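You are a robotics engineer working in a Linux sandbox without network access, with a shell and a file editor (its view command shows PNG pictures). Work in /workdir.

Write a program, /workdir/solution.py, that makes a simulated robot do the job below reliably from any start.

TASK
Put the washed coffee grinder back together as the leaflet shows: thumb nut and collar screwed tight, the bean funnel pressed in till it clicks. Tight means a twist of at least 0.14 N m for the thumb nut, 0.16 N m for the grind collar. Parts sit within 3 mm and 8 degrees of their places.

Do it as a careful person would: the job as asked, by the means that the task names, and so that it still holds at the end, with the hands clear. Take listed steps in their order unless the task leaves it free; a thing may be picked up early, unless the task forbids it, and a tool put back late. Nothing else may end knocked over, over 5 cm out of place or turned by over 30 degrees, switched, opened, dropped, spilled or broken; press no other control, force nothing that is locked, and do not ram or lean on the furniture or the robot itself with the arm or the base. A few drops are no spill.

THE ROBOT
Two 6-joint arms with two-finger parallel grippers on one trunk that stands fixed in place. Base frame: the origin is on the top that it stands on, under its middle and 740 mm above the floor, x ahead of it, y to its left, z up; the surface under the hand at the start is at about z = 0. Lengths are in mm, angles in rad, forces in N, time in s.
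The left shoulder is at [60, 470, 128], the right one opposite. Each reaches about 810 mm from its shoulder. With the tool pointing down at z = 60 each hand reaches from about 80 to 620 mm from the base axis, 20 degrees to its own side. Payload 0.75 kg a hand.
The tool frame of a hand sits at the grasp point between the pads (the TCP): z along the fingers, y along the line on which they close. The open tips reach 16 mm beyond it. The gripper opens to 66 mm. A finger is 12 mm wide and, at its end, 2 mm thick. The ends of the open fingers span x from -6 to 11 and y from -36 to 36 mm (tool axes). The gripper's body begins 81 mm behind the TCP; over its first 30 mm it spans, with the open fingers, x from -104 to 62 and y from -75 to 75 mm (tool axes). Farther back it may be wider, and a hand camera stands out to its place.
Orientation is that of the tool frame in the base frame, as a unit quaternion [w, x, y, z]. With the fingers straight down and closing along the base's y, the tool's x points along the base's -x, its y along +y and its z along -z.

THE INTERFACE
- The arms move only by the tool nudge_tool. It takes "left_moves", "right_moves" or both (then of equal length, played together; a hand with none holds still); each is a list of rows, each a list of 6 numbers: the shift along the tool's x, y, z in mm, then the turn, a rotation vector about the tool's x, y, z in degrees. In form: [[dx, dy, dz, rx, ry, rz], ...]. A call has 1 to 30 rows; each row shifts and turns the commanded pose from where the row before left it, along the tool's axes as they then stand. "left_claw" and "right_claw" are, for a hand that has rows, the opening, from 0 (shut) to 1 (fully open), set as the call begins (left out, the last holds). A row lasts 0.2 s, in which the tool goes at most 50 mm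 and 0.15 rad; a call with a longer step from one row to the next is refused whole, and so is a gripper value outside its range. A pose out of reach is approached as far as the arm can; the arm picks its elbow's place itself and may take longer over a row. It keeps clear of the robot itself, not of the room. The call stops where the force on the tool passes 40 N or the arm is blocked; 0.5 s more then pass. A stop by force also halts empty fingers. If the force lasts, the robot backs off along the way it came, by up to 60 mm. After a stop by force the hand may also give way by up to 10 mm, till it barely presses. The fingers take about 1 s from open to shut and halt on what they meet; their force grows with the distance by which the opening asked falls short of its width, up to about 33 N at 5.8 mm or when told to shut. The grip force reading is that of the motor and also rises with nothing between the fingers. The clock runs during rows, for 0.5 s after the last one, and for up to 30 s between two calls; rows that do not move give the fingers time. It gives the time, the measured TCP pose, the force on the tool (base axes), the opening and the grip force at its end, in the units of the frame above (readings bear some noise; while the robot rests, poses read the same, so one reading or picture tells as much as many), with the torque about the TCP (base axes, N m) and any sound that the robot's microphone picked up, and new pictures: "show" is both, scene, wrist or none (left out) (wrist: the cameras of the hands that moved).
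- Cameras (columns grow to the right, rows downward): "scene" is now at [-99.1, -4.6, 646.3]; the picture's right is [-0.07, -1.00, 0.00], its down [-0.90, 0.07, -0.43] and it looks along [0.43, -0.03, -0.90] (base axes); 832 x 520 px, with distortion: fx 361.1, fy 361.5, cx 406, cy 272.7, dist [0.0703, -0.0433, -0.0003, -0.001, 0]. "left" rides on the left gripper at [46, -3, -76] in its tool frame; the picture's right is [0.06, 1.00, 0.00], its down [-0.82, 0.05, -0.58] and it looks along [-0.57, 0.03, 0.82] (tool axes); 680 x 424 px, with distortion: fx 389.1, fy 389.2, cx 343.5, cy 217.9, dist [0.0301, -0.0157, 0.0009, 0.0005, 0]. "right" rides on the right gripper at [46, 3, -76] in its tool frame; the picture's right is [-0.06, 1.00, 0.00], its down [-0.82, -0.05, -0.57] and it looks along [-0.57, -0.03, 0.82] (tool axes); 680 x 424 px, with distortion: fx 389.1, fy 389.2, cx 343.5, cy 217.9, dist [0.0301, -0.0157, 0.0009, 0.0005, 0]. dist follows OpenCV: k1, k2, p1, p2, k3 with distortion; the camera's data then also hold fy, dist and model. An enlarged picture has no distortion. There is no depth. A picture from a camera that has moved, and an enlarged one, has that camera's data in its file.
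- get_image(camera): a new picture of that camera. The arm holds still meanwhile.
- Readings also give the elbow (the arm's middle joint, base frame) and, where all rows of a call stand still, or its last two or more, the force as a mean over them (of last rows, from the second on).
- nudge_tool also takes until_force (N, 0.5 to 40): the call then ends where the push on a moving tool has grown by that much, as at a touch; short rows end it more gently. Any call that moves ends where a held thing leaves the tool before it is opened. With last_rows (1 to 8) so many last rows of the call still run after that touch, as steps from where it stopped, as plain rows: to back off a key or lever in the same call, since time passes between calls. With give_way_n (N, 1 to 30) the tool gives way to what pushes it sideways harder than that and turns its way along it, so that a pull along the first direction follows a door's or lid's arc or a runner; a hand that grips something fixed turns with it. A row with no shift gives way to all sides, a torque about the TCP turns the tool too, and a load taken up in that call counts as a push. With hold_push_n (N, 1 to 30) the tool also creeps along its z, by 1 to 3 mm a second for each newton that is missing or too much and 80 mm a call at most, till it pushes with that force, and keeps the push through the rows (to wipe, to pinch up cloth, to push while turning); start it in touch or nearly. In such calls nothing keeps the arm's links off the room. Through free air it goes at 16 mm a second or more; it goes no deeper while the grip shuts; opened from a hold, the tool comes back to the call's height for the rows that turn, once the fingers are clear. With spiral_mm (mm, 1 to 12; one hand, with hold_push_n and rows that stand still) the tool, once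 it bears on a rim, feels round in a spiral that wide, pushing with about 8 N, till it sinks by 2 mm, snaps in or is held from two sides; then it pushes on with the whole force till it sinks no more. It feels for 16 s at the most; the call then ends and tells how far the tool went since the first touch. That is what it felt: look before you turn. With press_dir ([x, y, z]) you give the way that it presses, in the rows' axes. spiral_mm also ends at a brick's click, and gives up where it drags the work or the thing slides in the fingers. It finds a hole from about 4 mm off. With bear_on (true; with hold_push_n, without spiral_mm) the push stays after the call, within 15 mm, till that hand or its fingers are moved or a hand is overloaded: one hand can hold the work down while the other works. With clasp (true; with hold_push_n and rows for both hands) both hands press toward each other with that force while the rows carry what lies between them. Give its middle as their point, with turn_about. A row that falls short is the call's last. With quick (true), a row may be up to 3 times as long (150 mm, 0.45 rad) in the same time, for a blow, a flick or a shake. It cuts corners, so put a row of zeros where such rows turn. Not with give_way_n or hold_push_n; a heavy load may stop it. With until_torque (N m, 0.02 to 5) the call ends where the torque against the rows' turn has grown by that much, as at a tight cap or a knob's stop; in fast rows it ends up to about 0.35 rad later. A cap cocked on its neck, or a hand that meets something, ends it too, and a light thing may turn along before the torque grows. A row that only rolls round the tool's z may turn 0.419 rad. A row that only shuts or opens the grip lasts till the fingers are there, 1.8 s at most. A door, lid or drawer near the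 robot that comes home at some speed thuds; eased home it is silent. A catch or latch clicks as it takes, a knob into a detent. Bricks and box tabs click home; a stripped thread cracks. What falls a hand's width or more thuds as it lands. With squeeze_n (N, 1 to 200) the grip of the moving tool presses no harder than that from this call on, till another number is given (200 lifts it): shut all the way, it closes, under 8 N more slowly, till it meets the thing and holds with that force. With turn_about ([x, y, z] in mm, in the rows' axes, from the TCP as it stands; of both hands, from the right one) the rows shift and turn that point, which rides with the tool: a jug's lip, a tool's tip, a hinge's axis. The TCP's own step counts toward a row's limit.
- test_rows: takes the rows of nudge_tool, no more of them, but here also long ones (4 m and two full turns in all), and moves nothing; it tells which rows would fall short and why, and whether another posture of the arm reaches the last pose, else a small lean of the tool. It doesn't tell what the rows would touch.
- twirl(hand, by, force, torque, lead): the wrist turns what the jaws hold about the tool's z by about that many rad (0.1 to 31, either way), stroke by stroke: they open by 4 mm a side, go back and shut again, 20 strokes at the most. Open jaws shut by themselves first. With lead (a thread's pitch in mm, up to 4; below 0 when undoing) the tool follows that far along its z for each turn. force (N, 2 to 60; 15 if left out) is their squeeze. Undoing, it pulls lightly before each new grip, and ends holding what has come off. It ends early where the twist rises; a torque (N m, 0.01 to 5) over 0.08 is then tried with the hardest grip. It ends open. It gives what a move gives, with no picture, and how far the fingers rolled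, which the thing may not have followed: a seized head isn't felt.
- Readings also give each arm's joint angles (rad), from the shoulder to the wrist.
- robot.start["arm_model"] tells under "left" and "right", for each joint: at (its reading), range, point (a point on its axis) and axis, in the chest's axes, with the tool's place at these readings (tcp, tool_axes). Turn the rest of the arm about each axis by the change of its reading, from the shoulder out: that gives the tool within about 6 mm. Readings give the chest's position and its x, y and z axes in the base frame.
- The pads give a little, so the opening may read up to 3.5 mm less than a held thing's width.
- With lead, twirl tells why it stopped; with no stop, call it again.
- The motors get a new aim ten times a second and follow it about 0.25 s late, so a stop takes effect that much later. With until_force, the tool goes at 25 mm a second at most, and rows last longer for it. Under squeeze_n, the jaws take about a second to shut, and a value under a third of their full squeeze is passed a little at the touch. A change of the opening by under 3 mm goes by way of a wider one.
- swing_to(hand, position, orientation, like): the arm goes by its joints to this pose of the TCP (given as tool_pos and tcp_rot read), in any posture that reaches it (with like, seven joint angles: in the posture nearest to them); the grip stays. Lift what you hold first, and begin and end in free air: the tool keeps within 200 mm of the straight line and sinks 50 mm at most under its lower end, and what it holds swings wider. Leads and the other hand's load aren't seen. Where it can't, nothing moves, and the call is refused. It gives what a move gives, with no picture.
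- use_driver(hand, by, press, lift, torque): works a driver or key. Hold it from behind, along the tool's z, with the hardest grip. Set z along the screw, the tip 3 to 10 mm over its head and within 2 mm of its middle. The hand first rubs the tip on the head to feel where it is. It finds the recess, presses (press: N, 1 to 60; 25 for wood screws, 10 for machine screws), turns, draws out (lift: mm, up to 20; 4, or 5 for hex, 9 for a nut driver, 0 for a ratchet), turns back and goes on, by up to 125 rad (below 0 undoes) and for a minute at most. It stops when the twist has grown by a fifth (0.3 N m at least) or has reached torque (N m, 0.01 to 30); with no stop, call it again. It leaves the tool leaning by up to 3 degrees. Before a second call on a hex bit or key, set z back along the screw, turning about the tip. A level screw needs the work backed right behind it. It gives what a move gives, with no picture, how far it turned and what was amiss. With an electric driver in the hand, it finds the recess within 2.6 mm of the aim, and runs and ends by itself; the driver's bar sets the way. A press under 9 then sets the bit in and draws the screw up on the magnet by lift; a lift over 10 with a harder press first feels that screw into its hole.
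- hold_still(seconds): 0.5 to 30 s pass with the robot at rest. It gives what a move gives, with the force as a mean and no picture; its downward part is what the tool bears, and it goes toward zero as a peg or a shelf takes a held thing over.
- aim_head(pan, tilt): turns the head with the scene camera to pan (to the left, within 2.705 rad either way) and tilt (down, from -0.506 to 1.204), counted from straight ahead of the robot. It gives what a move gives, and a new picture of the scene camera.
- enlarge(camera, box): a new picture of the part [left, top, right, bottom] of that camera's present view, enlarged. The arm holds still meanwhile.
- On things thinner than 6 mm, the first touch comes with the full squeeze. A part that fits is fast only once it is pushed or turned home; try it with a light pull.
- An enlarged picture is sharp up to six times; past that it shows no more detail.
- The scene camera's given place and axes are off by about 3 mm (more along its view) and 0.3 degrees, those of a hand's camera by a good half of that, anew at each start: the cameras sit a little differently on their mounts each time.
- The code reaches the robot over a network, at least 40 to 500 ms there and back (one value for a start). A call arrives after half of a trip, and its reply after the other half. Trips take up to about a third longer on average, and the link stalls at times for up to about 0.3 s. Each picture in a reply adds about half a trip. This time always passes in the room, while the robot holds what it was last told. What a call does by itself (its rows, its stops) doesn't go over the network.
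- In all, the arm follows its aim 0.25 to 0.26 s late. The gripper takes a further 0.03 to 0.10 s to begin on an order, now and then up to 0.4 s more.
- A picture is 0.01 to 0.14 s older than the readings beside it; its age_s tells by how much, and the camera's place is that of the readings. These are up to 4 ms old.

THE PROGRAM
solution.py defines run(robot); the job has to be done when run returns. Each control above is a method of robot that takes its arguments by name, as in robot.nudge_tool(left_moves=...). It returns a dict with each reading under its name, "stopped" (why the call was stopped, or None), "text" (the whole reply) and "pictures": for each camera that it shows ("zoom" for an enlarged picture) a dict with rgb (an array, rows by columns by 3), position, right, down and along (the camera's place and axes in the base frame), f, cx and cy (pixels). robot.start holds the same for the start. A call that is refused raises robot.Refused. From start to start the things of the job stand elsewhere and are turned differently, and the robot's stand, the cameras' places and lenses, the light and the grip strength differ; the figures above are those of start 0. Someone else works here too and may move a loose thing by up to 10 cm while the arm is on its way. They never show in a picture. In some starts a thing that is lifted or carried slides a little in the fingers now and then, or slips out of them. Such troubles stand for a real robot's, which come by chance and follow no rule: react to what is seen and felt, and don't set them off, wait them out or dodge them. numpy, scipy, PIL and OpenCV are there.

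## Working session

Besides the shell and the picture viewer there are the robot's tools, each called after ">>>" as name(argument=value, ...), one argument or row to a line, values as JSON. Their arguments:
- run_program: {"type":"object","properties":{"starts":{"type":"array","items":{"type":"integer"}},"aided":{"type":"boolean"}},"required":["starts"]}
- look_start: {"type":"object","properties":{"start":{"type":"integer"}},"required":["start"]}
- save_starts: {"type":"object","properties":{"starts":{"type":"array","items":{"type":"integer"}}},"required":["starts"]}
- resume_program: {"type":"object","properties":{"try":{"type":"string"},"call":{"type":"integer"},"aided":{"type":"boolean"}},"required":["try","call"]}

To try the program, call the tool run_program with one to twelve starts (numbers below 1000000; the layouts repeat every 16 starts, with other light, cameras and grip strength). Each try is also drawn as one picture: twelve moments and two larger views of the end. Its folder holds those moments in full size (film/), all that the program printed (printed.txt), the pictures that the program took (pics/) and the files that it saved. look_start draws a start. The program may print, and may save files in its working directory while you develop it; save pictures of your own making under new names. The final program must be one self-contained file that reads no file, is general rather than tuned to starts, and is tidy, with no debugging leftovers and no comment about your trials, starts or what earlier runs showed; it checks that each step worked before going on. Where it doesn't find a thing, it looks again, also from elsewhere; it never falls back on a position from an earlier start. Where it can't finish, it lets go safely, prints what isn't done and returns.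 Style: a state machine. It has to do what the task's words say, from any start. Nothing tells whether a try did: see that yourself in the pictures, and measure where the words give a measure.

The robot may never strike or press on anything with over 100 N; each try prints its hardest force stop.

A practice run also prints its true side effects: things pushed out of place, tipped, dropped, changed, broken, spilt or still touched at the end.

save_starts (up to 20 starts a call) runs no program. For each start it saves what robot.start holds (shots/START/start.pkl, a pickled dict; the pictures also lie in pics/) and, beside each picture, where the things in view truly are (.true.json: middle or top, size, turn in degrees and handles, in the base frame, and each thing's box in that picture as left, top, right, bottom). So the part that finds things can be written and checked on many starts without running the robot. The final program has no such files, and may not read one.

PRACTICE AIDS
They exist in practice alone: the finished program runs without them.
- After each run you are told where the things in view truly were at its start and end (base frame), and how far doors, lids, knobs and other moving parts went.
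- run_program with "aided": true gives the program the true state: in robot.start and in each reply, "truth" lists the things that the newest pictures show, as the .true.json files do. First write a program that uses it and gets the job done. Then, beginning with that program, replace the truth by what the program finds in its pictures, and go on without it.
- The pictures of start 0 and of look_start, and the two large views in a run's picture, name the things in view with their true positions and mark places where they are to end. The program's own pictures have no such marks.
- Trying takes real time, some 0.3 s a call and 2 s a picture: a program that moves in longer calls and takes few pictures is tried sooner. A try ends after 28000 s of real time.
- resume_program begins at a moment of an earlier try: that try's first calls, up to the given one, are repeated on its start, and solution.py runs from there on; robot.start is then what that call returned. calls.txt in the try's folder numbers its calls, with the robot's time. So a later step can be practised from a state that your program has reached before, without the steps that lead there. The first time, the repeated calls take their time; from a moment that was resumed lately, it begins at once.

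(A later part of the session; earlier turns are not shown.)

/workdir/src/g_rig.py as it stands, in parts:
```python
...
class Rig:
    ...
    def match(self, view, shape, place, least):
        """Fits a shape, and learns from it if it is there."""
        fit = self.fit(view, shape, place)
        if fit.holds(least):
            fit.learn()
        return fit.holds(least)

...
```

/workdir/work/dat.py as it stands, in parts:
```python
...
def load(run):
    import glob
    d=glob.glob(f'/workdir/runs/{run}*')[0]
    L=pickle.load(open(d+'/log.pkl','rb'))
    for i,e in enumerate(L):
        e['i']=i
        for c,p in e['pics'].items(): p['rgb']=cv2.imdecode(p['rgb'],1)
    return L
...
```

```bash
cd /workdir && cat src/i_find.py work/dev.py work/t29.py work/rep.py work/vis.py work/p.sh work/drv.py work/slips.py
```

```text
# ---------------------------------------------------------------- finding things

TABLE = grid_points((-20, 680), (-600, 600), (0, 60), 100)
GROUND = grid_points((0, 660), (-580, 580), (10, 10), 9.9)
CELL = 50.0


def standing(sideways, turn=0.0):
    """Covariance of the pose of something that stands flat."""
    return spread([sideways, sideways, 0.1], np.array([0.05, 0.05, turn + 0.01]))


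def upright(at):
    return shift(at[0, 3], at[1, 3], 0) @ rot_z(yaw_of(at))


def likeliest(view, shape, guesses, cov, count, apart):
    """Fits of a standing shape from the best few starts near some guesses, best first."""
    starts = []
    for _, at in sorted((found for guess in guesses for found in proposals(view, shape, guess, cov)),
                        key=lambda found: -found[0]):
        if all(norm(to_twist(inv(at) @ other) * [1, 1, 1, 50, 50, 50]) > apart for other in starts):
            starts.append(at)
        if len(starts) == count:
            break
    fits = [refine(view, shape, refine(view, shape, at, cov).pose, cov) for at in starts]
    return sorted(fits, key=lambda fit: -fit.merit())


def outline(view, thing, at):
    """The convex outline of a thing in a picture."""
    edges = thing.shape.edges(apply(inv(at), view.pose[:3, 3]), 6.0)
    return cv2.convexHull(view.project(apply(at, edges[:, :3])).clip(-500, 3000).astype(np.int32))


def tint(view, part, at):
    """Shade, redness and yellowness of a part against the table around it."""
    hull = outline(view, part, at)
    left, top, width, height = cv2.boundingRect(hull)
    corner = np.maximum((left - width // 2, top - height // 2), 0)
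    patch = view.rgb[corner[1]:max(0, top + 3 * height // 2), corner[0]:max(0, left + 3 * width // 2)] + 4.0
    mask = np.zeros(patch.shape[:2], np.uint8)
    if mask.size:
        cv2.fillConvexPoly(mask, (hull - corner).astype(np.int32), 1)
    if mask.all() or not mask.any():
        return np.full(3, 9.0)
    ratio = np.log(patch[mask == 1] / np.percentile(patch[mask == 0], 75, axis=0))
    return np.r_[np.percentile(ratio.mean(1), 35), np.percentile(-np.diff(ratio), 70, axis=0)]


def likeness(view, part, fit):
    """How well a fit's edges and colour suit a part."""
    off = np.abs(tint(view, part, fit.pose) - part.tint) - (0.4, 0.15, 0.3)
    return fit.merit() - 0.5 * norm(off.clip(0))


def find_body(rig, view):
    """Looks for the grinder around the largest green patch."""
    rig.prepare(view, list(rig.carrier))
    colour = cv2.blur(view.rgb, (5, 5)) + 6.0
    colour = np.log(colour / np.median(colour, (0, 1)))
    green = (colour[..., 1] - colour[..., 0] > 0.35) & (colour[..., 1] - colour[..., 2] > -0.1)
    count, _, stats, middles = cv2.connectedComponentsWithStats(green.astype(np.uint8))
    if count < 2:
        return False
    column = view.on_level(middles[1:][[stats[1:, cv2.CC_STAT_AREA].argmax()]], 110)[0]
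    guesses = [shift(*column[:2], 0) @ rot_z(turn) @ shift(-30, 0, 0) for turn in TURNS]
    for fit in likeliest(view, BODY.shape, guesses, standing(15, 4), 5, 10)[:1]:
        if fit.holds(0.35):
            rig.note(BODY, upright(fit.pose), standing(8, 3))
            return rig.locate(view, BODY, 0.35)
    return False


def find_leaflet(rig, view):
    """Looks for the leaflet, which stands behind the parts and faces the robot."""
    rig.prepare(view, [LEAFLET])
    view.blockers = view.blockers[1:]
    guesses = [shift(*spot) @ rot_z(turn) for spot in grid_points((420, 740), (-480, 480), (0, 0), 80)
               for turn in np.arange(-2, 3) * 12 * DEG]
    for fit in likeliest(view, LEAFLET.shape, guesses, standing(16, 3), 8, 15)[:1]:
        if fit.holds(0.45):
            rig.note(LEAFLET, upright(fit.pose), standing(6, 2))
    return LEAFLET in rig.carrier


def find_on_seat(rig, view, part):
    """Looks whether a part has fallen into its place, or onto the guide above it."""
    rig.note(part, part.seat_at((part.seat[2, 3] + part.entry) / 2), spread([2, 2, 8], [4, 4, 0]), BODY)
    if not (rig.locate(view, part, 0.5) and rig.where(part)[2, 3] > part.seat[2, 3] - 4):
        rig.forget(part)


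def free_ground(rig):
    """Points just above the table where no known thing stands."""
    return GROUND[Room(rig, rig.arms[0]).distances(GROUND) > 8]


def unexplained(rig, view):
    """Free ground at which a view shows more than the bare table."""
    edges = view.slopes(3).max(0)
    for thing in rig.carrier:
        rig.prepare(view, [thing])
        for pixel in view.project(apply(rig.where(thing), visible_edges(view, thing.shape, rig.where(thing))[:, :3])):
            cv2.circle(edges, pixel.astype(int).tolist(), 14 if thing is LEAFLET else 9, 0, -1)
    rig.prepare(view)
    ground = free_ground(rig)
    ground = ground[view.sees(ground)]
    columns, rows = view.project(ground).astype(int).T
    return ground[cv2.blur(edges, (25, 25))[rows, columns] > 0.3]


def is_vacant(rig, view, part, at):
    """Whether a part could stand somewhere and be seen there, given the known things."""
    rig.prepare(view)
    points = apply(at, part_points(part) * (0.7, 0.7, 1))
    middle = tuple(view.project(points.mean(0)))
    behind = any(cv2.pointPolygonTest(outline(view, thing, rig.where(thing)), middle, False) > 0
                 for thing in rig.carrier if thing in PARTS and view.inside(view.project(rig.where(thing)[:3, 3])))
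    return not behind and view.sees(points).mean() > 0.4 and Room(rig, rig.arms[0]).distances(points).min() > 0


def candidates(rig, view, parts):
    """Poses at which parts might stand on the unexplained ground: (merit, part, pose)."""
    cells, counts = np.unique(np.round(unexplained(rig, view)[:, :2] / CELL), axis=0, return_counts=True)
    view.blockers = []
    for part in parts:
        turns, cov = (TURNS, standing(11, 6)) if part is CHUTE else ([0], standing(11))
        guesses = [shift(*cell * CELL, 0) @ rot_z(turn) for cell in cells[counts > 1] for turn in turns]
        for fit in likeliest(view, part.shape, guesses, cov, 6, 12):
            yield likeness(view, part, fit), part, upright(fit.pose)


def find_parts(rig, view, parts):
    """Looks for parts standing anywhere in a view, and notes those that it shows clearly."""
    for batch in ([part for part in parts if part is not CHUTE], [part for part in parts if part is CHUTE]):
        if batch:
            for merit, part, at in sorted(candidates(rig, view, batch), key=lambda found: -found[0]):
                if merit > 0.45 and part not in rig.carrier and is_vacant(rig, view, part, at):
                    rig.note(part, at, standing(8, 4 if part.period else 0))
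                    if not rig.locate(view, part):
                        rig.forget(part)


def places_to_search(rig, view):
    """Ground where a missing part may be, as (x, y, z, weight): unexplained in a view, or hidden."""
    odd = unexplained(rig, view)
    rig.prepare(view, [LEAFLET])
    ground = free_ground(rig)
    hidden = ground[~view.sees(ground)]
    places = np.vstack([np.c_[odd, np.full(len(odd), 3.0)], np.c_[hidden, np.ones(len(hidden))]])
    places[:, 3] *= np.exp(-norm(places[:, :3] - rig.where(BODY)[:3, 3], axis=1) / 200)
    return places




# ================= DEV HARNESS =================
import pickle, traceback, time
np.set_printoptions(precision=1,suppress=True,linewidth=200)
def tw(T):
    v=to_twist(T);return np.r_[v[:3],v[3:]/DEG]
def truth_pose(t):
    return shift(t['centre'][0],t['centre'][1],t['foot_top_z'][0])@rot_z((t['yaw']+90*(t['name'] in('leaflet','grinder body')))*DEG)
class Spy:
    def __init__(s,robot):
        s.robot=robot;s.start=robot.start;s.Refused=robot.Refused;s.log=[];s.truth={};s.n=0;s.t=0;s.seen=[];s.keep('start',{},s.start)
    def keep(s,name,k,r):
        if r.get('pictures'): s.seen=[t['name'] for t in r.get('truth',[])]
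        for t in r.get('truth',[]): s.truth[t['name']]=t
        s.t=r.get('time',s.t)
        e={a:b for a,b in r.items() if a not in('pictures','text')}
        e['pictures']={c:{a:(b if a!='rgb' else int(np.asarray(b).sum())) for a,b in p.items()} for c,p in r.get('pictures',{}).items()}
        s.log.append((name,k,e))
        odd={a:b for a,b in r.items() if not a.startswith(('left_','right_','chest','head')) and 'allow a turn' not in a and 'it has an f' not in a and a not in('taken','stops so far') and a not in('pictures','text','time','truth','arm_model') and (a!='stopped' or b)}
        if odd and s.n and name=='nudge_tool': say('   !!',{a:b for a,b in odd.items() if not a.startswith('stopped in')})
    def __getattr__(s,name):
        def f(**k):
            s.n+=1
            try: r=getattr(s.robot,name)(**k)
            except s.Refused as e: s.log.append((name,k,str(e)));say('REFUSED',e);raise
            s.keep(name,k,r);return r
        return f
SPY=JOB=None
TRACE=open('trace.txt','w')
def say(*a): print('#%d %.0fs'%(SPY.n,SPY.t),*a,file=TRACE,flush=True)
_fit=Rig.fit
def fit_(s,view,shape,place,slack=0.,**k):
    guess=place();cov=s.belief.scatter(lambda:inv(view.camera())@place())+spread(.15,.1)+slack
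    fit=_fit(s,view,shape,place,slack,**k)
    name=next((t.name for t in s.carrier if t.shape is shape),'fingers')
    d=tw(inv(guess)@fit.pose)
    if not(name=='fingers' and fit.support>.6): say('   fit',name,'wide' if np.any(slack) else '','%.2f n%d s%.0f'%(fit.support,fit.count,fit.surprise),d)
    SPY.log.append(('fit',dict(n=SPY.n,name=name,sum=int(view.rgb.sum()),cam=view.pose,guess=guess,cov=cov,wide=bool(np.any(slack)),pose=fit.pose,support=fit.support,
        things={t.name:s.where(t) for t in s.carrier},held=[t.name for t,c in s.carrier.items() if isinstance(c,Arm)],tools={a.side:(s.tool(a),a.gap) for a in s.arms},truth=dict(SPY.truth),seen=SPY.seen),None))
    return fit
Rig.fit=fit_
def traced(cls,name,after):
    f=getattr(cls,name)
    @functools.wraps(f)
    def g(s,*a,**k):
        r=f(s,*a,**k);after(s,r,*a,**k);return r
    setattr(cls,name,g)
def wrench(s,arm): return 'F',s.reply[arm.side+'_ft_force'],'M',s.reply[arm.side+'_moment'],'gap',arm.gap
traced(Rig,'set_gap',lambda s,r,arm,gap,*a,**k:say('   gap',round(gap,1),'->',arm.gap,s.reply[arm.side+'_gripper_force']))
traced(Rig,'roll',lambda s,r,arm,*a,**k:say('   roll %.2f'%arm.joints[5],r,'tilt %.1f'%(180-tilt_of(s.tool(arm))/DEG),'screwed %.1f'%JOB.screwed,*wrench(s,arm)))
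traced(Rig,'read_turn',lambda s,r,*a,**k:r or say('   turn unclear'))
def tell(j,part):
    t=SPY.truth.get(part.name);b=SPY.truth.get('grinder body')
    if t and b and part.name in SPY.seen: say('   TRUTH',part.name,np.array(t['centre'][:2])-apply(truth_pose(b),part.seat[:3,3])[:2],t['foot_top_z'],'yaw',t['yaw'],'tilt',t['tilt'],'| body',b['centre'],b['yaw'],b['tilt'])
traced(Job,'plan',lambda j,r:say('=====',j.part.name,j.arm.side,'at',j.rig.where(j.part)[:2,3],'lean',round(j.grip.lean/DEG),'skew',j.grip.skew/DEG,'rest',None if j.rest is None else j.rest[:2,3]))
traced(Job,'sight',lambda j,r:(say('   sighted',j.on_grinder()[:3,3]-j.part.seat[:3,3]*(1,1,0),'doubt %.2f'%j.doubt()),tell(j,j.part)))
traced(Job,'align',lambda j,r:say('   aligned',j.on_grinder()[:3,3]-j.part.seat[:3,3]*(1,1,0)))
traced(Job,'survey',lambda j,r:say('   missing',[p.name for p in j.missing()],LEAFLET in j.rig.carrier))
def state(name):
    f=getattr(Job,name)
    @functools.wraps(f)
    def g(j):
        say('--',name);part=j.todo[0] if j.todo else None
        try: r=f(j)
        except Trouble as e:
            say('TROUBLE',name,e)
            if part: tell(j,part)
            raise
        if name in('check','reach_thread') and part in j.rig.carrier:
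            at=inv(j.rig.where(BODY))@j.rig.where(part)
            say('   seated',part.name,at[:3,3]-part.seat[:3,3],'tilt %.1f'%(tilt_of(at)/DEG));tell(j,part)
        return r
    setattr(Job,name,g)
for n in 'survey calibrate seek choose approach hover take set_down carry align insert click_in blocked let_go reach_thread regrip screw wind_back tighten inspect check reseat press recover put_back review finish'.split():
    if hasattr(Job,n): state(n)
def run(robot):
    global SPY,JOB
    SPY=Spy(robot);JOB=Job(SPY)
    try:
        if 'SETUP' in globals(): SETUP(JOB)
        JOB.run()
    except Exception: print(traceback.format_exc()[-1500:]);say(traceback.format_exc())
    print('time',SPY.t,'calls',SPY.n)
    if type(robot).__name__!='Replay': pickle.dump(SPY.log,open('log.pkl','wb'))

_drive=Rig.drive
def drive(s,arm,path,pace=45,free=True,**o):
    q0,sag=arm.joints,arm.sag
    r=_drive(s,arm,path,pace,free,**o)
    SPY.log.append(('drive',dict(side=arm.side,q0=q0,goal=path[-1],aim=arm.aim,sag=sag,q=arm.joints,free=free,ok=r,held=getattr(s.held(arm),'name',None)),None))
    if not free and s.held(arm): say('   push',len(path),JOB.on_grinder()[:3,3]-JOB.part.seat[:3,3]*(1,1,0),*wrench(s,arm))
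    return r
Rig.drive=drive
from t28 import *
def run(drift,base,noise,feat,e0=(4,20),estop=(3,20)):
    drift,base,noise=[np.array(v)*1e-3 for v in(drift,base,noise)];st={};I=[];W=[]
    for g in G:
        key=g['seg'][:2];Y=np.c_[g['goal']+g['sag']-g['q'],feat(g)]
        if key not in st: st[key]=dict(x=np.zeros((12,Y.shape[1])),P=np.diag(np.r_[(np.array([1,10,8,2,5,2])*1e-3)**2,np.zeros(6)]),seg=None)
        s=st[key]
        if s['seg']!=g['seg']:
            e=e0 if s['seg'] is None else estop
            s['P'][6:,6:]+=adjoint(g['T'])@np.diag(np.repeat([e[0],e[1]*1e-3],3)**2)@adjoint(g['T']).T;s['seg']=g['seg']
        H=np.hstack([np.eye(6),-g['M']]);s['P'][:6,:6]+=np.diag(drift**2*g['moved']+base**2)
        inn=Y-H@s['x'];I.append(inn);S=H@s['P']@H.T+np.diag(noise**2);W.append(inv(np.linalg.cholesky(S)))
        K=s['P']@H.T@inv(S);s['x']=s['x']+K@inn;s['P']=s['P']-K@H@s['P']
    I,W=np.array(I),np.array(W);Z=(W@I).reshape(-1,I.shape[2]);w=np.ones(len(Z))
    for it in range(6):
        b=np.linalg.lstsq(Z[:,1:]*w[:,None],Z[:,0]*w,rcond=None)[0];e=Z[:,0]-Z[:,1:]@b;w=1/np.sqrt(1+(e/1.5)**2)
    res=I[:,:,0]-I[:,:,1:]@b
    stats([-g['Jp']@r for g,r in zip(G,res)],'   ');print('     ',b*1e3);return res
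e=np.eye(6)
def f1(g): return np.diag(np.sign(g['aim']-g['goal']-g['sag']))
def f2(g): F=g['F'];return np.c_[f1(g),e[1]*F[0],e[1]*F[1],e[1]*F[2],e[2]*F[1],e[2]*F[2],e[4]*F[2]]
def f3(g): F=g['F'];s=np.sign(g['aim']-g['goal']-g['sag']);return np.c_[f2(g),e[1]*s*F[0],e[2]*s*F[1],e[1]*(g['held'] is not None),e[2]*(g['held'] is not None)]
def f4(g): F=g['F'];s=np.sign(g['aim']-g['goal']-g['sag']);return np.c_[f1(g),e[1]*F[0],e[1]*s*F[0]]
for f in(f1,f2,f3,f4):
    r=run([2,4,4,2,3,2],[.5,1.5,1.5,.7,1,.7],[1.5,4,4,3,4,4],f)
print(1.48*np.median(abs(r),0)*1e3)
from vis import *
import os
class Replay:
    """Plays back the replies of a run, whatever is asked."""
    class Refused(Exception): pass
    def __init__(s,run):
        s.dir=glob.glob(f'/workdir/runs/{run}')[0];s.full=pickle.load(open(s.dir+'/log.pkl','rb'))
        s.log=[e for e in s.full if e[0] not in('fit','drive')];s.i=0
        s.files=sorted(glob.glob(s.dir+'/pics/*.png'));s.truth={}
        s.start=s.reply(0)
    def reply(s,i):
        r=dict(s.log[i][2]);r['pictures']={c:dict(p) for c,p in r['pictures'].items()}
        for c,p in r['pictures'].items():
            p['rgb']=s.picture(p['rgb'],c,i)
        for t in r.get('truth',[]): s.truth[t['name']]=t
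        return r
    def picture(s,total,cam='',near=0):
        fs=sorted([f for f in s.files if f.endswith(cam+'.png')],key=lambda f:abs(int(os.path.basename(f).split('_')[0])-near))
        for f in fs:
            im=cv2.imread(f)[:,:,::-1]
            if int(im.sum())==total: return im.copy()
        raise KeyError(total)
    def __getattr__(s,name):
        def f(**k):
            s.i+=1
            while s.log[s.i][0]!=name: s.reply(s.i);s.i+=1
            return s.reply(s.i)
        return f
    def fits(s): return [e[1] for e in s.full if e[0]=='fit']
    def view(s,f):
        for name,k,r in s.log[:f['n']+1][::-1]:
            for c,p in (r.get('pictures',{}) if isinstance(r,dict) else {}).items():
                if p['rgb']==f['sum']:
                    v=View({**p,'rgb':s.picture(f['sum'],c,f['n'])});v.pose=f['cam'];v.name=c;return v
def true_pose(t): return truth_pose(t)@rot_z(PI/2*(t['name'] in('leaflet','grinder body')))
THINGS={t.name:t for t in [BODY,LEAFLET]+PARTS}
import sys,glob
sys.path.insert(0,'/workdir/work')
from dat import *
_src=''.join(open(f).read() for f in sorted(glob.glob('/workdir/src/[a-z]_*.py')))
exec(compile(_src,'src','exec'))
np.set_printoptions(precision=2,suppress=True,linewidth=200)
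def overlay(view,items,scale=1,gap=7,txt=None):
    im=np.ascontiguousarray(view.rgb[:,:,::-1])
    im=(255*(im/255.)**0.65).astype(np.uint8)
    if scale!=1: im=cv2.resize(im,None,fx=scale,fy=scale,interpolation=cv2.INTER_CUBIC)
    for k,(shape,at) in enumerate(items):
        e=visible_edges(view,shape,at,gap=gap,most=3000)
        if not len(e): continue
        px,_=drawn(view,e,at)
        for p in (px+0.5)*scale-0.5: cv2.circle(im,(int(p[0]*16),int(p[1]*16)),16,[(0,0,255),(255,0,0),(255,0,255),(0,255,255)][k%4],-1,cv2.LINE_AA,4)
    if txt: cv2.putText(im,txt,(5,22),0,.7,(0,255,255),2)
    return im
def tw(T):
    v=to_twist(T);return np.r_[v[:3],v[3:]/DEG]
def truth_pose(t): return shift(t['centre'][0],t['centre'][1],t['foot_top_z'][0])@rot_z(t['yaw']*DEG)
import json
def pic(path):
    d=json.load(open(path+'.json'));d['rgb']=cv2.imread(path+'.png')[:,:,::-1].copy();return d
p () 
{ 
    awk -v a=$2 -v b=$3 '{n=substr($1,2)+0} n>=a&&n<=b' runs/$1/trace.txt | cut -c1-${4:-150}
}
from rep import *
R=Replay(sys.argv[1]);a,b=int(sys.argv[2]),int(sys.argv[3]);n=-1
arms={s:Arm(s,R.start) for s in('left','right')}
np.set_printoptions(precision=1,suppress=True,linewidth=200)
for e in R.full:
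    if e[0] not in('fit','drive'): n+=1;r=e[2]
    if e[0]=='drive' and a<=n<=b:
        d=e[1];A=arms[d['side']];P=lambda q:apply(A.forward(q),(0,0,11))
        print(n,'t%.0f'%r['time'],'want',P(d['goal'])-P(d['q0']),'miss',P(d['q'])-P(d['goal']),'dq',(d['q']-d['goal'])*1e3,'aim-q',(d['aim']-d['q'])*1e3,'F',np.array(r[d['side']+'_ft_force']),'' if d['free'] else 'push')
from rep import *
for d in sorted(glob.glob('/workdir/runs/'+sys.argv[1]+'*')):
    try: L=pickle.load(open(d+'/log.pkl','rb'))
    except Exception: continue
    C=[e for e in L if e[0] not in('fit','drive')];grasps=0
    for i,(n,k,r) in enumerate(C):
        if n=='nudge_tool' and (k.get('left_claw')==0 or k.get('right_claw')==0): grasps+=1;g=i
        if isinstance(r,dict) and 'left the tool' in (r.get('stopped') or ''):
            s='left' if 'left hand' in r['stopped'] else 'right';p=C[i-1][2]
            rows=np.array(k[s+'_moves']);row=int(r['stopped'].split('row ')[1].split()[0])
            print(os.path.basename(d),'#',i,'grasp',grasps,'gap',C[g][2][s+'_finger_gap'],'at',C[g][2][s+'_tool_pos'],'t+%.1f'%(r['time']-C[g][2]['time']),'from',p[s+'_tool_pos'],'to',r[s+'_tool_pos'],'row',row,'of',len(rows),'step',norm(rows[row-1,:3]).round(),'gap',r[s+'_finger_gap'],r.get('heard'))
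```

```bash
cd /workdir && cat work/t28.py work/t27.py; sed -n 1,60p runs/014_start44/trace.txt | cut -c1-160
```

```text
from rep import *
np.set_printoptions(precision=2,suppress=True,linewidth=200)
G=pickle.load(open('drives.pkl','rb'))
A=Arm('left',Replay('014_start35').start)
for g in G:
    A.sign=-1. if g['side']=='left' else 1.
    g['Jp']=(adjoint(shift(0,0,-11))@A.jacobian(g['q']))[:3];g['T']=A.forward(g['q']);g['Jp']=g['T'][:3,:3]@g['Jp']
    g['moved']=np.abs(g['goal']-g['q0'])[:5].max()
def stats(E,name):
    E=np.array(E);mv=np.array([g['moved'] for g in G]);lat=norm(E[:,:2],axis=1);out=[]
    for lo,hi in((0,.02),(.02,.1),(.1,.5),(.5,9)):
        m=(mv>=lo)&(mv<hi);out.append('%.2f/%.2f z%.2f/%.2f'%(np.median(lat[m]),np.percentile(lat[m],90),np.median(abs(E[m,2])),np.percentile(abs(E[m,2]),90)))
    print(name,' | '.join(out))
stats([g['Jp']@(g['q']-g['goal']) for g in G],'now ')
def kf(drift,base,noise,e0=(4,20),estop=(3,20)):
    drift,base,noise=[np.array(v)*1e-3 for v in(drift,base,noise)];st={};E=[]
    for g in G:
        key=g['seg'][:2]
        if key not in st: st[key]=dict(x=np.zeros(12),P=np.diag(np.r_[(np.array([1,10,8,2,5,2])*1e-3)**2,np.zeros(6)]),seg=None)
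        s=st[key]
        if s['seg']!=g['seg']:
            e=e0 if s['seg'] is None else estop
            s['P'][6:,6:]+=adjoint(g['T'])@np.diag(np.repeat([e[0],e[1]*1e-3],3)**2)@adjoint(g['T']).T;s['seg']=g['seg']
        H=np.hstack([np.eye(6),-g['M']]);s['P'][:6,:6]+=np.diag(drift**2*g['moved']+base**2)
        inn=g['goal']+g['sag']-g['q']-H@s['x'];E.append(-g['Jp']@inn)
        K=s['P']@H.T@inv(H@s['P']@H.T+np.diag(noise**2));s['x']=s['x']+K@inn;s['P']=s['P']-K@H@s['P']
    return E
if __name__=='__main__':
  stats(kf([1,6,6,2,4,2],[.3,1,1,.5,.7,.5],[1.5,4,4,3,4,4]),'kf1 ')
  stats(kf([3,8,8,3,5,3],[.5,2,2,1,1.5,1],[1.5,4,4,3,4,4]),'kf2 ')
  stats(kf([2,4,4,2,3,2],[.3,1,1,.5,.7,.5],[1.5,4,4,3,4,4]),'kf3 ')
  stats(kf([2,8,8,2,4,2],[.3,.5,.5,.3,.3,.3],[1.5,4,4,3,4,4]),'kf4 ')
import pickle,numpy as np,collections,scipy.sparse as sp,scipy.sparse.linalg as sl
np.set_printoptions(precision=1,suppress=True,linewidth=200)
G=pickle.load(open('drives.pkl','rb'))
segs=sorted({g['seg'] for g in G});ix={s:i for i,s in enumerate(segs)}
for nf in (2,5,6):
  X=[];y=[];J=[];S=[]
  for g in G:
    dq=g['goal']-g['q0']
    if np.abs(dq).max()<0.08: continue
    for j in range(6):
        if abs(dq[j])<0.03: continue
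        x=np.zeros(6*len(segs)+6*nf);i=ix[g['seg']]
        x[6*i:6*i+6]=-g['M'][j]*[1,1,1,1e-3,1e-3,1e-3]*1e3
        x[6*len(segs)+nf*j:6*len(segs)+nf*(j+1)]=np.r_[1,np.sign(dq[j]),g['F'][:3],g['held'] in('bean funnel','ring burr','dosing cup','grind collar')][:nf]*([1,1,0,0,0,0][:nf] if j in(0,5) else 1)
        X.append(x);y.append((g['aim']-g['q'])[j]*1e3);J.append(j);S.append(g['seg'])
  X,y,J=np.array(X),np.array(y),np.array(J);w=np.ones(len(y))
  P=np.r_[np.tile([1/10,1/10,1/10,1/15,1/15,1/15],len(segs)),np.full(6*nf,1/30)]*3
  for it in range(6):
    Xw=X*w[:,None];b=np.linalg.solve(Xw.T@Xw+np.diag(P**2),Xw.T@(y*w));e=y-X@b;w=1/np.sqrt(1+(e/4)**2)
  print('nf',nf)
  for j in range(6): print(j,b[6*len(segs)+nf*j:][:nf],'mad %.1f'%(1.48*np.median(abs(e[J==j]))),np.percentile(e[J==j],[2,98]))
for s in segs[:22]: print(s,b[6*ix[s]:6*ix[s]+6],sum(k==s for k in S))
#0 0s -- choose
#0 0s -- survey
#9 9s    fit grinder body  0.79 n591 s4 [ 4.3 -1.  -7.2 -0.3  0.2  0.5]
#9 9s    fit silicone seal  0.96 n87 s0 [ 0.   0.  -0.1 -0.  -0.   0. ]
#9 9s    fit thumb nut  0.89 n40 s0 [-0.  0. -0. -0.  0.  0.]
#9 9s    fit cone burr  0.85 n38 s0 [ 0.   0.1 -0.  -0.   0.   0.1]
#9 9s    fit dosing cup  0.80 n146 s0 [-0.  0. -0. -0. -0.  0.]
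#9 9s    fit grind collar  0.78 n114 s0 [ 0.1  0.1  0.  -0.  -0.   0. ]
#9 9s    fit funnel lid  0.71 n111 s0 [-0.2  0.  -0.2  0.   0.  -0. ]
#9 9s    fit sweeper wheel  0.70 n124 s0 [-0.   0.   0.1  0.  -0.  -0.7]
#9 9s    fit finger guard  0.65 n153 s0 [ 0. -0. -0.  0. -0. -0.]
#9 9s    fit bean funnel  0.62 n450 s0 [-0.  -0.   0.1 -0.  -0.   0. ]
#9 9s    fit ring burr  0.62 n73 s0 [ 0.   0.1 -0.  -0.   0.  -0.5]
#9 9s    fit grounds chute  0.77 n80 s0 [ 0.  0. -0.  0. -0.  0.]
#9 9s    missing [] True
#9 9s -- calibrate
#11 45s    fit grinder body  0.76 n544 s4 [ 6.2 22.  -4.4  2.6 -0.4 -0.4]
#12 47s    gap 36 -> 36.1 0.2
#14 50s    fit grinder body  0.81 n419 s0 [ 0.7  0.3  0.2  0.  -0.1  0.1]
#14 50s -- calibrate
#17 59s    fit grinder body  0.74 n598 s6 [15.9 -5.6 -5.7 -1.7 -1.4 -3.8]
#18 61s    gap 36 -> 36.1 0.2
#20 64s    fit grinder body  0.74 n467 s1 [ 1.2 -1.3  0.1 -0.2 -0.  -0.1]
#20 64s -- calibrate
#20 64s -- seek
#20 64s -- choose
#21 68s ===== dosing cup left at [ 107.1 -129.8] lean 16 skew [0. 0. 0.] rest None
#21 68s -- approach
#22 70s    gap 66.0 -> 66.0 0.1
#24 76s    fit dosing cup  0.66 n196 s1 [-0.1  3.8 -1.   0.4  0.   0.1]
#24 76s    fit dosing cup wide 0.66 n197 s0 [-0.   3.7 -0.9  0.2 -0.  -0. ]
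#24 76s    fit sweeper wheel  0.00 n0 s0 [ 0. -0. -0.  0. -0.  0.]
#24 76s    fit bean funnel  0.00 n0 s0 [-0. -0.  0. -0.  0. -0.]
#24 76s -- hover
#26 78s    fit dosing cup  0.76 n241 s1 [-0.5  0.3 -0.1 -0.1  0.1  0.1]
#26 78s    fit dosing cup wide 0.77 n241 s0 [-0.5  0.3 -0.1 -0.1  0.   0.1]
#26 78s -- take
#31 85s    gap 0 -> 57.2 31.4
#33 88s    fit dosing cup  0.82 n341 s0 [-0.   0.2  0.1 -0.3  0.2 -0. ]
#33 88s    fit dosing cup wide 0.82 n339 s0 [-0.1  0.2  0.1 -0.3  0.2  0. ]
#33 88s -- carry
#34 92s -- align
#35 93s    fit dosing cup  0.81 n340 s0 [-0.   0.1  0.1  0.   0.  -0. ]
#35 93s    fit dosing cup wide 0.81 n341 s0 [-0.   0.2  0.1  0.   0.  -0. ]
#35 93s    fit grinder body  0.85 n305 s1 [-0.2 -1.7  0.1 -0.4  0.1 -0.1]
#35 93s    sighted [ 1.4 -0.1 43.5] doubt 0.40
#35 93s    TRUTH dosing cup [2.2 0. ] [44.0, 106.0] yaw -27.0 tilt 0 | body [325.0, -60.0, 99.0] -90.0 0
#37 96s    fit dosing cup  0.84 n340 s0 [-0.  0.  0. -0.  0. -0.]
#37 96s    fit dosing cup wide 0.84 n340 s0 [-0.   0.   0.1 -0.   0.  -0. ]
#37 96s    fit grinder body  0.88 n318 s0 [ 0.  -0.1  0.2 -0.  -0.  -0.1]
#37 96s    sighted [ 0.4  0.8 35.3] doubt 0.31
#37 96s    TRUTH dosing cup [1.2 1. ] [35.0, 98.0] yaw -26.0 tilt 0 | body [325.0, -60.0, 99.0] -90.0 0
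#38 98s    aligned [ 0.4  0.3 32.3]
#38 98s -- insert
#39 100s    push 2 [-0.8 -0.2 23.6] F [-2.0, 7.8, -0.5] M [-0.27, 0.02, -0.05] gap 57.2
#40 101s    push 2 [-1.4 -0.4 16.7] F [0.4, -0.8, 1.8] M [0.28, -0.05, 0.07] gap 57.2
#40 101s -- let_go
#41 102s    push 2 [-1.3 -0.5 16. ] F [-1.9, 11.4, -0.7] M [-0.28, -0.01, -0.04] gap 57.2
#42 104s    gap 65 -> 65.1 0.1
#43 107s -- check
```

```bash
cd /workdir && python - <<'E'
import json
d=json.load(open('shots/0/pics/'+[f for f in __import__('os').listdir('shots/0/pics') if 'scene' in f and 'true' in f][0]))
print(json.dumps(d)[:5000])
E
ls runs | tr '\n' ' '
```

```text
{"time_s": 0.0, "things": [{"name": "dosing cup", "centre": [71.0, 110.0, 31.0], "size": [58.0, 58.0, 62.0], "yaw": 31.0, "tilt": 0, "foot_top_z": [0.0, 62.0], "box": [313, 315, 353, 357]}, {"name": "grounds chute", "centre": [210.0, 274.0, 22.0], "size": [36.0, 54.0, 44.0], "yaw": 54.0, "tilt": 0, "foot_top_z": [0.0, 44.0], "box": [226, 258, 266, 292]}, {"name": "sweeper wheel", "centre": [120.0, -42.0, 5.0], "size": [42.0, 42.0, 9.0], "yaw": -66.0, "tilt": 0, "foot_top_z": [0.0, 9.0], "box": [408, 298, 430, 321]}, {"name": "cone burr", "centre": [430.0, 129.0, 11.0], "size": [29.0, 29.0, 22.0], "yaw": -90.0, "tilt": 0, "foot_top_z": [0.0, 22.0], "box": [323, 172, 337, 189]}, {"name": "ring burr", "centre": [529.0, -30.0, 12.0], "size": [50.0, 44.0, 23.0], "yaw": -173.0, "tilt": 0, "foot_top_z": [0.0, 23.0]}, {"name": "silicone seal", "centre": [293.0, 287.0, 5.0], "size": [50.0, 50.0, 9.0], "yaw": 9.0, "tilt": 0, "foot_top_z": [0.0, 9.0], "box": [236, 228, 264, 252]}, {"name": "finger guard", "centre": [167.0, -240.0, 28.0], "size": [60.0, 60.0, 55.0], "yaw": 32.0, "tilt": 0, "foot_top_z": [0.0, 55.0], "box": [502, 265, 534, 295]}, {"name": "funnel lid",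 "centre": [367.0, -463.0, 16.0], "size": [114.0, 114.0, 31.0], "yaw": -5.0, "tilt": 0, "foot_top_z": [0.0, 31.0], "box": [576, 165, 633, 210]}, {"name": "thumb nut", "centre": [106.0, 323.0, 7.0], "size": [25.0, 25.0, 14.0], "yaw": 71.0, "tilt": 0, "foot_top_z": [0.0, 14.0], "box": [208, 322, 226, 339]}, {"name": "grind collar", "centre": [424.0, 274.0, 27.0], "size": [59.0, 59.0, 54.0], "yaw": 142.0, "tilt": 0, "foot_top_z": [0.0, 54.0], "box": [239, 160, 277, 200]}, {"name": "bean funnel", "centre": [398.0, -214.0, 40.0], "size": [111.0, 111.0, 80.0], "yaw": 129.0, "tilt": 0, "foot_top_z": [0.0, 80.0], "box": [464, 139, 521, 195]}, {"name": "grinder body", "centre": [325.0, -10.0, 99.0], "size": [140.0, 230.0, 198.0], "yaw": -90.0, "tilt": 0, "foot_top_z": [0.0, 198.0], "box": [358, 123, 434, 269]}, {"name": "leaflet", "centre": [588.0, 276.0, 133.0], "size": [420.0, 193.0, 265.0], "yaw": -92.0, "tilt": 0, "foot_top_z": [0.0, 265.0], "box": [99, -11, 359, 167]}]}
002_start0 003_start5 004_start11 004_start9 005_start5 006_start0 006_start5 007_start1 007_start2 008_start2 008_start5 008_start9 009_start2 009_start5 009_start9 010_start2 010_start5 010_start9 011_start10 011_start11 011_start2 011_start4 011_start5 011_start7 011_start9 012_start16 012_start17 012_start18 012_start19 012_start20 012_start21 012_start22 012_start23 012_start24 012_start25 012_start29 012_start31 013_start32 013_start33 013_start34 013_start36 013_start45 013_start47 014_start35 014_start37 014_start38 014_start39 014_start40 014_start41 014_start42 014_start43 014_start44 014_start46 015_start44 016_start38 
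```

View /workdir/start0/pics/000_scene.png

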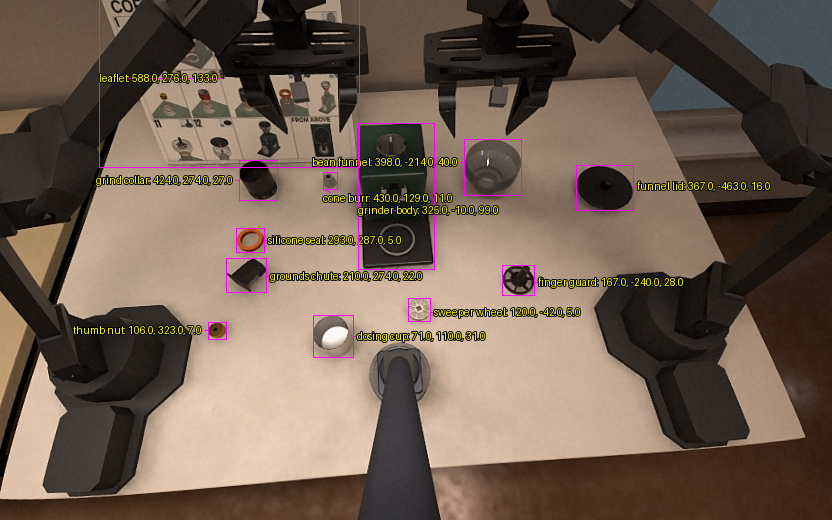

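```bash
cd /workdir && python work/slips.py 0 2>&1 | tail -20; grep -h "TROUBLE" runs/013*/trace.txt runs/014*/trace.txt | cut -c1-140; source work/p.sh; p 014_start43 225 275 130 | grep -v "^#[0-9]* [0-9]*s    gap" | head -90
```

```text
Traceback (most recent call last):
  File "/workdir/work/slips.py", line 6, in <module>
    for i,(n,k,r) in enumerate(C):
          ^^^^^^^
ValueError: too many values to unpack (expected 3)
#27 86s TROUBLE approach the dosing cup is not where it was seen
#141 310s TROUBLE take the cone burr is not in the hand
#284 602s TROUBLE take the fingers did not close on the ring burr
#33 100s TROUBLE carry the arm was stopped on its way
#76 217s TROUBLE seek the dosing cup is not to be found
#116 328s TROUBLE seek the dosing cup is not to be found
#153 420s TROUBLE seek the dosing cup is not to be found
#194 530s TROUBLE seek the dosing cup is not to be found
#233 628s TROUBLE seek the dosing cup is not to be found
#318 720s TROUBLE set_down the arm was stopped on its way
#242 466s TROUBLE set_down the arm was stopped
#234 457s TROUBLE align the arm was stopped
#372 748s TROUBLE reseat the grind collar does not sit right
#385 780s TROUBLE reseat the grind collar does not sit right
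#398 804s TROUBLE reseat the grind collar does not sit right
#411 825s TROUBLE reseat the grind collar does not sit right
#424 846s TROUBLE reseat the grind collar does not sit right
#258 515s TROUBLE reseat the ring burr does not sit right
#272 544s TROUBLE reseat the ring burr does not sit right
#285 573s TROUBLE reseat the ring burr does not sit right
#298 601s TROUBLE reseat the ring burr does not sit right
#311 628s TROUBLE reseat the ring burr does not sit right
#324 655s TROUBLE reseat the ring burr does not sit right
#47 137s TROUBLE approach the sweeper wheel is not where it was seen
#59 179s TROUBLE approach the sweeper wheel is not where it was seen
#302 706s TROUBLE reseat the ring burr does not sit right
#316 741s TROUBLE reseat the ring burr does not sit right
#329 770s TROUBLE reseat the ring burr does not sit right
#342 799s TROUBLE reseat the ring burr does not sit right
#355 823s TROUBLE reseat the ring burr does not sit right
#368 848s TROUBLE reseat the ring burr does not sit right
#278 553s TROUBLE hover the ring burr is not where it was seen
#458 935s TROUBLE blocked the silicone seal does not go in
#477 974s TROUBLE approach the bean funnel is not where it was seen
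#59 135s TROUBLE hover the grounds chute is not where it was seen
#225 528s -- screw
#226 532s    roll 2.59 True tilt 0.2 screwed 0.0 F [2.7, 3.4, 7.3] M [-0.29, 0.22, 0.04] gap 23.9
#226 532s -- wind_back
#228 538s    roll -2.85 True tilt 0.3 screwed 0.9 F [-0.9, -0.7, 0.4] M [-0.2, 0.05, -0.04] gap 36.9
#228 538s -- regrip
#231 542s -- screw
#232 546s    roll 2.60 True tilt 0.3 screwed 0.9 F [4.0, 7.8, -0.6] M [-0.15, 0.23, 0.05] gap 23.9
#232 546s -- wind_back
#234 551s    roll -2.84 True tilt 0.2 screwed 1.7 F [4.3, 5.9, 2.0] M [-0.19, 0.19, -0.03] gap 37.2
#234 551s -- regrip
#240 560s -- screw
#241 564s    roll 2.60 True tilt 0.2 screwed 1.7 F [-1.4, -2.3, 2.9] M [-0.02, -0.01, 0.02] gap 23.9
#241 564s -- wind_back
#243 569s    roll -2.84 True tilt 0.4 screwed 2.6 F [-5.0, -9.0, -3.3] M [0.07, -0.1, -0.02] gap 37.2
#243 569s -- regrip
#248 576s -- screw
#249 580s    roll 2.60 True tilt 0.4 screwed 2.6 F [5.9, 10.7, 2.4] M [-0.21, 0.25, 0.06] gap 23.9
#249 580s -- wind_back
#251 586s    roll -2.84 True tilt 0.3 screwed 3.5 F [0.5, 1.9, -0.9] M [-0.05, 0.06, -0.02] gap 36.9
#251 586s -- regrip
#253 589s -- screw
#254 593s    roll 2.60 True tilt 0.3 screwed 3.5 F [-2.9, -3.6, -3.7] M [0.37, -0.16, 0.01] gap 22.4
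#254 593s -- wind_back
#256 598s    roll -2.84 True tilt 0.5 screwed 4.3 F [-0.9, 0.2, -2.8] M [0.18, -0.09, -0.04] gap 37.2
#256 598s -- regrip
#260 604s -- screw
#261 608s    roll 2.60 True tilt 0.2 screwed 4.3 F [-5.8, -9.6, -0.6] M [0.2, -0.15, 0.02] gap 22.4
#261 608s -- wind_back
#263 614s    roll -2.84 True tilt 0.2 screwed 5.2 F [0.7, 1.3, 1.4] M [-0.05, 0.0, 0.02] gap 37.6
#263 614s -- regrip
#266 618s -- screw
#267 622s    !! {'stopped': 'stopped in row 16 (right hand): the torque grew by the amount asked; the commanded pose is now the me
#268 623s    roll 2.57 False tilt 0.2 screwed 5.2 F [6.6, 9.3, 0.5] M [-0.28, 0.14, -0.06] gap 22.4
#268 623s -- tighten
#269 625s    roll 2.57 True tilt 0.2 screwed 6.1 F [9.3, 13.0, 4.0] M [-0.28, 0.1, 0.27] gap 22.4
#270 626s    roll 2.60 True tilt 0.3 screwed 6.1 F [7.8, 12.2, 2.9] M [-0.27, 0.18, 0.27] gap 22.4
#272 630s -- check
#273 630s    fit grinder body  0.70 n246 s0 [-0.   0.7  0.5  0.3 -0.1  0. ]
#273 630s    fit thumb nut  0.70 n77 s0 [-0.  -0.1  0.1  0.1 -0.   0. ]
#273 630s    fit thumb nut wide 0.73 n77 s0 [-0.3  0.   0.2  0.5  1.   0. ]
#273 630s    seated thumb nut [-0.  -0.   0.1] tilt 0.1
#273 630s    TRUTH thumb nut [-0.1  0. ] [186.0, 200.0] yaw -64.0 tilt 0 | body [275.0, -60.0, 99.0] -90.0 0
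#273 630s -- choose
#274 637s ===== ring burr left at [371.8 351.1] lean 24 skew [0. 0. 0.] rest None
#274 637s -- approach
```

```bash
cd /workdir && python work/slips.py 013 2>&1 | tail -20; source work/p.sh; p 014_start43 274 302 130 | grep -v "^#[0-9]* [0-9]*s    gap" | head -70; grep -l "left the tool" runs/*/trace.txt runs/*/printed.txt 2>/dev/null
```

```text
013_start32 # 141 grasp 4 gap 27.7 at [429.3, 135.7, 20.9] t+2.7 from [427.5, 136.2, 45.8] to [427.7, 136.0, 46.1] row 1 of 1 step 0.0 gap 0.0 None
013_start33 # 33 grasp 1 gap 56.8 at [192.9, -229.9, 61.7] t+5.8 from [191.0, -230.3, 91.5] to [232.0, -122.5, 120.4] row 7 of 15 step 21.0 gap 0.0 None
013_start45 # 318 grasp 16 gap 41.6 at [380.9, 75.8, 22.9] t+6.6 from [381.0, 76.7, 47.1] to [254.5, 131.5, 70.8] row 9 of 25 step 12.0 gap 0.0 None
#274 637s ===== ring burr left at [371.8 351.1] lean 24 skew [0. 0. 0.] rest None
#274 637s -- approach
#277 644s    fit ring burr  0.70 n130 s3 [-4.  -2.7  0.4 -0.4  0.4 -0.1]
#277 644s    fit ring burr wide 0.71 n130 s1 [-3.9 -2.6  0.5 -0.1 -0.  -0. ]
#277 644s    fit ring burr  0.79 n129 s0 [ 0.   0.   0.1 -0.  -0.  -0.5]
#277 644s    fit silicone seal  0.83 n76 s1 [ 0.4  0.2 -0.6  0.1 -0.1  0. ]
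#277 644s ===== ring burr left at [371.1 350.7] lean 24 skew [0. 0. 0.] rest None
#277 644s -- hover
#279 649s    fit ring burr  0.68 n200 s0 [ 0.7 -0.3  0.3 -0.3 -0.1 -0.1]
#279 649s    fit ring burr wide 0.68 n199 s0 [ 0.7 -0.3  0.4 -0.2 -0.1 -0.1]
#279 649s -- take
#283 656s    fit ring burr  0.75 n238 s0 [ 0.3 -0.1  0.4 -0.2 -0.3  0.2]
#283 656s    fit ring burr wide 0.75 n238 s0 [ 0.4 -0.1  0.4 -0.2 -0.3  0.3]
#283 656s -- carry
#284 663s -- align
#285 664s    fit ring burr  0.69 n240 s0 [ 0.2  0.1  0.1  0.  -0.1  0. ]
#285 664s    fit ring burr wide 0.75 n244 s0 [ 0.8  0.4  0.6  0.1 -0.3 -0.3]
#285 664s    fit grinder body  0.72 n119 s1 [ 2.6  2.   0.1  0.1 -0.   0.3]
#285 664s    fit thumb nut  0.17 n13 s0 [ 0. -0.  0.  0. -0. -0.]
#285 664s    fit cone burr  0.68 n10 s0 [-0. -0. -0. -0.  0. -0.]
#286 664s    fit grinder body  0.77 n319 s0 [-0.3  0.1 -0.  -0.  -0.  -0.1]
#286 664s    fit thumb nut  0.77 n13 s0 [ 0.  -0.   0.1  0.   0.   0. ]
#286 664s    fit cone burr  0.80 n19 s0 [ 0.1  0.  -0.   0.  -0.   0. ]
#286 664s    fit ring burr  0.74 n40 s1 [ 0.5 -0.   0.3  0.1 -0.   0. ]
#286 664s    sighted [ -3.8  -1.5 209.2] doubt 0.52
#286 664s    TRUTH ring burr [-4.1 -1. ] [209.0, 233.0] yaw 89.0 tilt 1 | body [275.0, -60.0, 99.0] -90.0 0
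#289 672s    fit ring burr  0.74 n228 s0 [-0.1  0.  -0.   0.   0.   0.1]
#289 672s    fit ring burr wide 0.76 n228 s0 [-0.1 -0.  -0.1  0.   0.1  0.4]
#289 672s    fit ring burr  0.73 n222 s0 [ 0.   0.   0.   0.  -0.  -0.2]
#289 672s    fit grinder body  0.70 n160 s4 [ 0.6 -0.7 -1.1  0.1  0.   0.2]
#289 672s    sighted [ -0.6   1.3 185.5] doubt 0.43
#289 672s    TRUTH ring burr [-0.1  1. ] [185.0, 208.0] yaw 90.0 tilt 0 | body [275.0, -60.0, 99.0] -90.0 0
#297 692s    aligned [  1.8  20.9 171. ]
#297 692s -- insert
#298 694s    push 3 [  1.8  13.8 167.6] F [11.2, -5.8, 11.3] M [-0.61, -0.37, 0.23] gap 41.8
#298 694s -- let_go
#299 697s    push 2 [  1.8  15.1 168.1] F [9.9, -5.8, 4.0] M [-0.66, -0.24, 0.18] gap 41.8
#301 705s -- check
#302 706s    fit grinder body  0.61 n148 s1 [-0.8 -0.6  0.6 -0.2 -0.1 -0.3]
#302 706s    fit ring burr  0.16 n122 s2 [-0.2 -0.6 -0.4  0.6  0.  -1. ]
#302 706s    fit ring burr wide 0.70 n238 s6 [ 2.8  2.8 12.2  0.6  1.1  1.3]
#302 706s    seated ring burr [-2.8  2.8 12.1] tilt 1.3
#302 706s    TRUTH ring burr [-2.1  3. ] [179.0, 203.0] yaw 29.0 tilt 1 | body [274.0, -59.0, 99.0] -90.0 0
#302 706s -- reseat
#302 706s TROUBLE reseat the ring burr does not sit right
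#302 706s    TRUTH ring burr [-2.1  3. ] [179.0, 203.0] yaw 29.0 tilt 1 | body [274.0, -59.0, 99.0] -90.0 0
#302 706s -- recover
runs/013_start32/trace.txt
runs/013_start33/trace.txt
runs/013_start45/trace.txt
runs/009_start9/printed.txt
runs/010_start2/printed.txt
runs/010_start5/printed.txt
runs/010_start9/printed.txt
```

```bash
cd /workdir && grep -B3 "turn unclear" runs/01[34]*/trace.txt | grep -v "^--" | cut -c1-130 | grep -A1 "wide" | grep -B1 unclear | grep wide | awk '{print $1,$4,$5}' | sort | uniq -c | head -40; grep -h "seated" runs/01[34]*/trace.txt | awk '{$1="";$2="";print}' | sort | awk '{print}' | python -c "
import sys,re,collections,numpy as np
D=collections.defaultdict(list)
for l in sys.stdin:
    m=re.match(r'\s*seated (.*?) \[(.*?)\] tilt (.*)',l)
    D[m[1]].append([*map(float,m[2].split()),float(m[3])])
np.set_printoptions(precision=1,suppress=True,linewidth=200)
for k,v in D.items():
    v=np.array(v);print(k,len(v),'aside',np.sort(np.hypot(v[:,0],v[:,1]))[-8:],'z',np.sort(v[:,2])[[0,1,len(v)//2,-2,-1]],'tilt',np.sort(v[:,3])[-4:])
"
```

```text
      1 runs/013_start36/trace.txt-#233 ring burr
      1 runs/013_start45/trace.txt-#331 ring burr
      1 runs/013_start47/trace.txt-#243 ring burr
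      1 runs/014_start35/trace.txt-#261 ring burr
      1 runs/014_start37/trace.txt-#110 cone burr
      1 runs/014_start38/trace.txt-#261 ring burr
      1 runs/014_start40/trace.txt-#272 ring burr
      1 runs/014_start44/trace.txt-#292 ring burr
bean funnel 13 aside [0.1 0.1 0.1 0.1 0.1 0.2 0.2 0.4] z [-0.3 -0.2 -0.1  0.1  0.2] tilt [0.2 0.2 0.3 0.5]
cone burr 15 aside [0.1 0.1 0.1 0.1 0.1 0.1 0.6 0.7] z [-0.4 -0.2  0.   2.4  2.6] tilt [0.2 0.3 1.  1.4]
dosing cup 15 aside [0.4 0.4 0.5 0.6 0.8 0.8 1.5 1.6] z [-0.2 -0.1  0.2  0.5  1.1] tilt [0.3 0.3 0.3 0.4]
finger guard 13 aside [0.3 0.4 0.5 1.1 1.2 1.4 1.6 1.6] z [-0.9 -0.7 -0.1  0.5  1. ] tilt [0.3 0.3 0.3 0.3]
funnel lid 13 aside [0.2 0.2 0.3 0.3 0.4 0.4 0.4 0.5] z [-0.3 -0.2  0.2  0.5  0.6] tilt [0.3 0.4 0.4 0.4]
grind collar 31 aside [0.2 0.4 1.1 1.7 2.  2.2 3.4 4.6] z [-15.9 -12.8   1.2  10.3  10.5] tilt [1.  1.1 1.2 6.2]
grounds chute 15 aside [0.3 0.5 0.5 0.5 0.8 0.9 1.  1. ] z [-0.7 -0.6 -0.4 -0.3  0.3] tilt [2.3 2.4 2.5 3. ]
ring burr 25 aside [1.2 1.2 2.1 2.7 2.7 2.9 3.  4. ] z [-0.3 -0.3  0.4 10.1 12.1] tilt [10.3 11.2 11.3 11.3]
silicone seal 13 aside [0.3 0.3 0.4 0.5 0.5 0.5 0.6 0.6] z [-0.5 -0.2 -0.   0.9  1. ] tilt [0.3 0.4 0.6 0.7]
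sweeper wheel 15 aside [0.1 0.2 0.2 0.3 0.3 0.3 0.4 0.4] z [0.1 0.1 0.5 0.8 0.9] tilt [0.4 0.4 0.5 0.5]
thumb nut 30 aside [0.2 0.2 0.2 0.2 0.2 0.4 0.6 0.8] z [0.  0.1 6.2 6.7 7.7] tilt [0.6 0.7 1.2 1.4]
```

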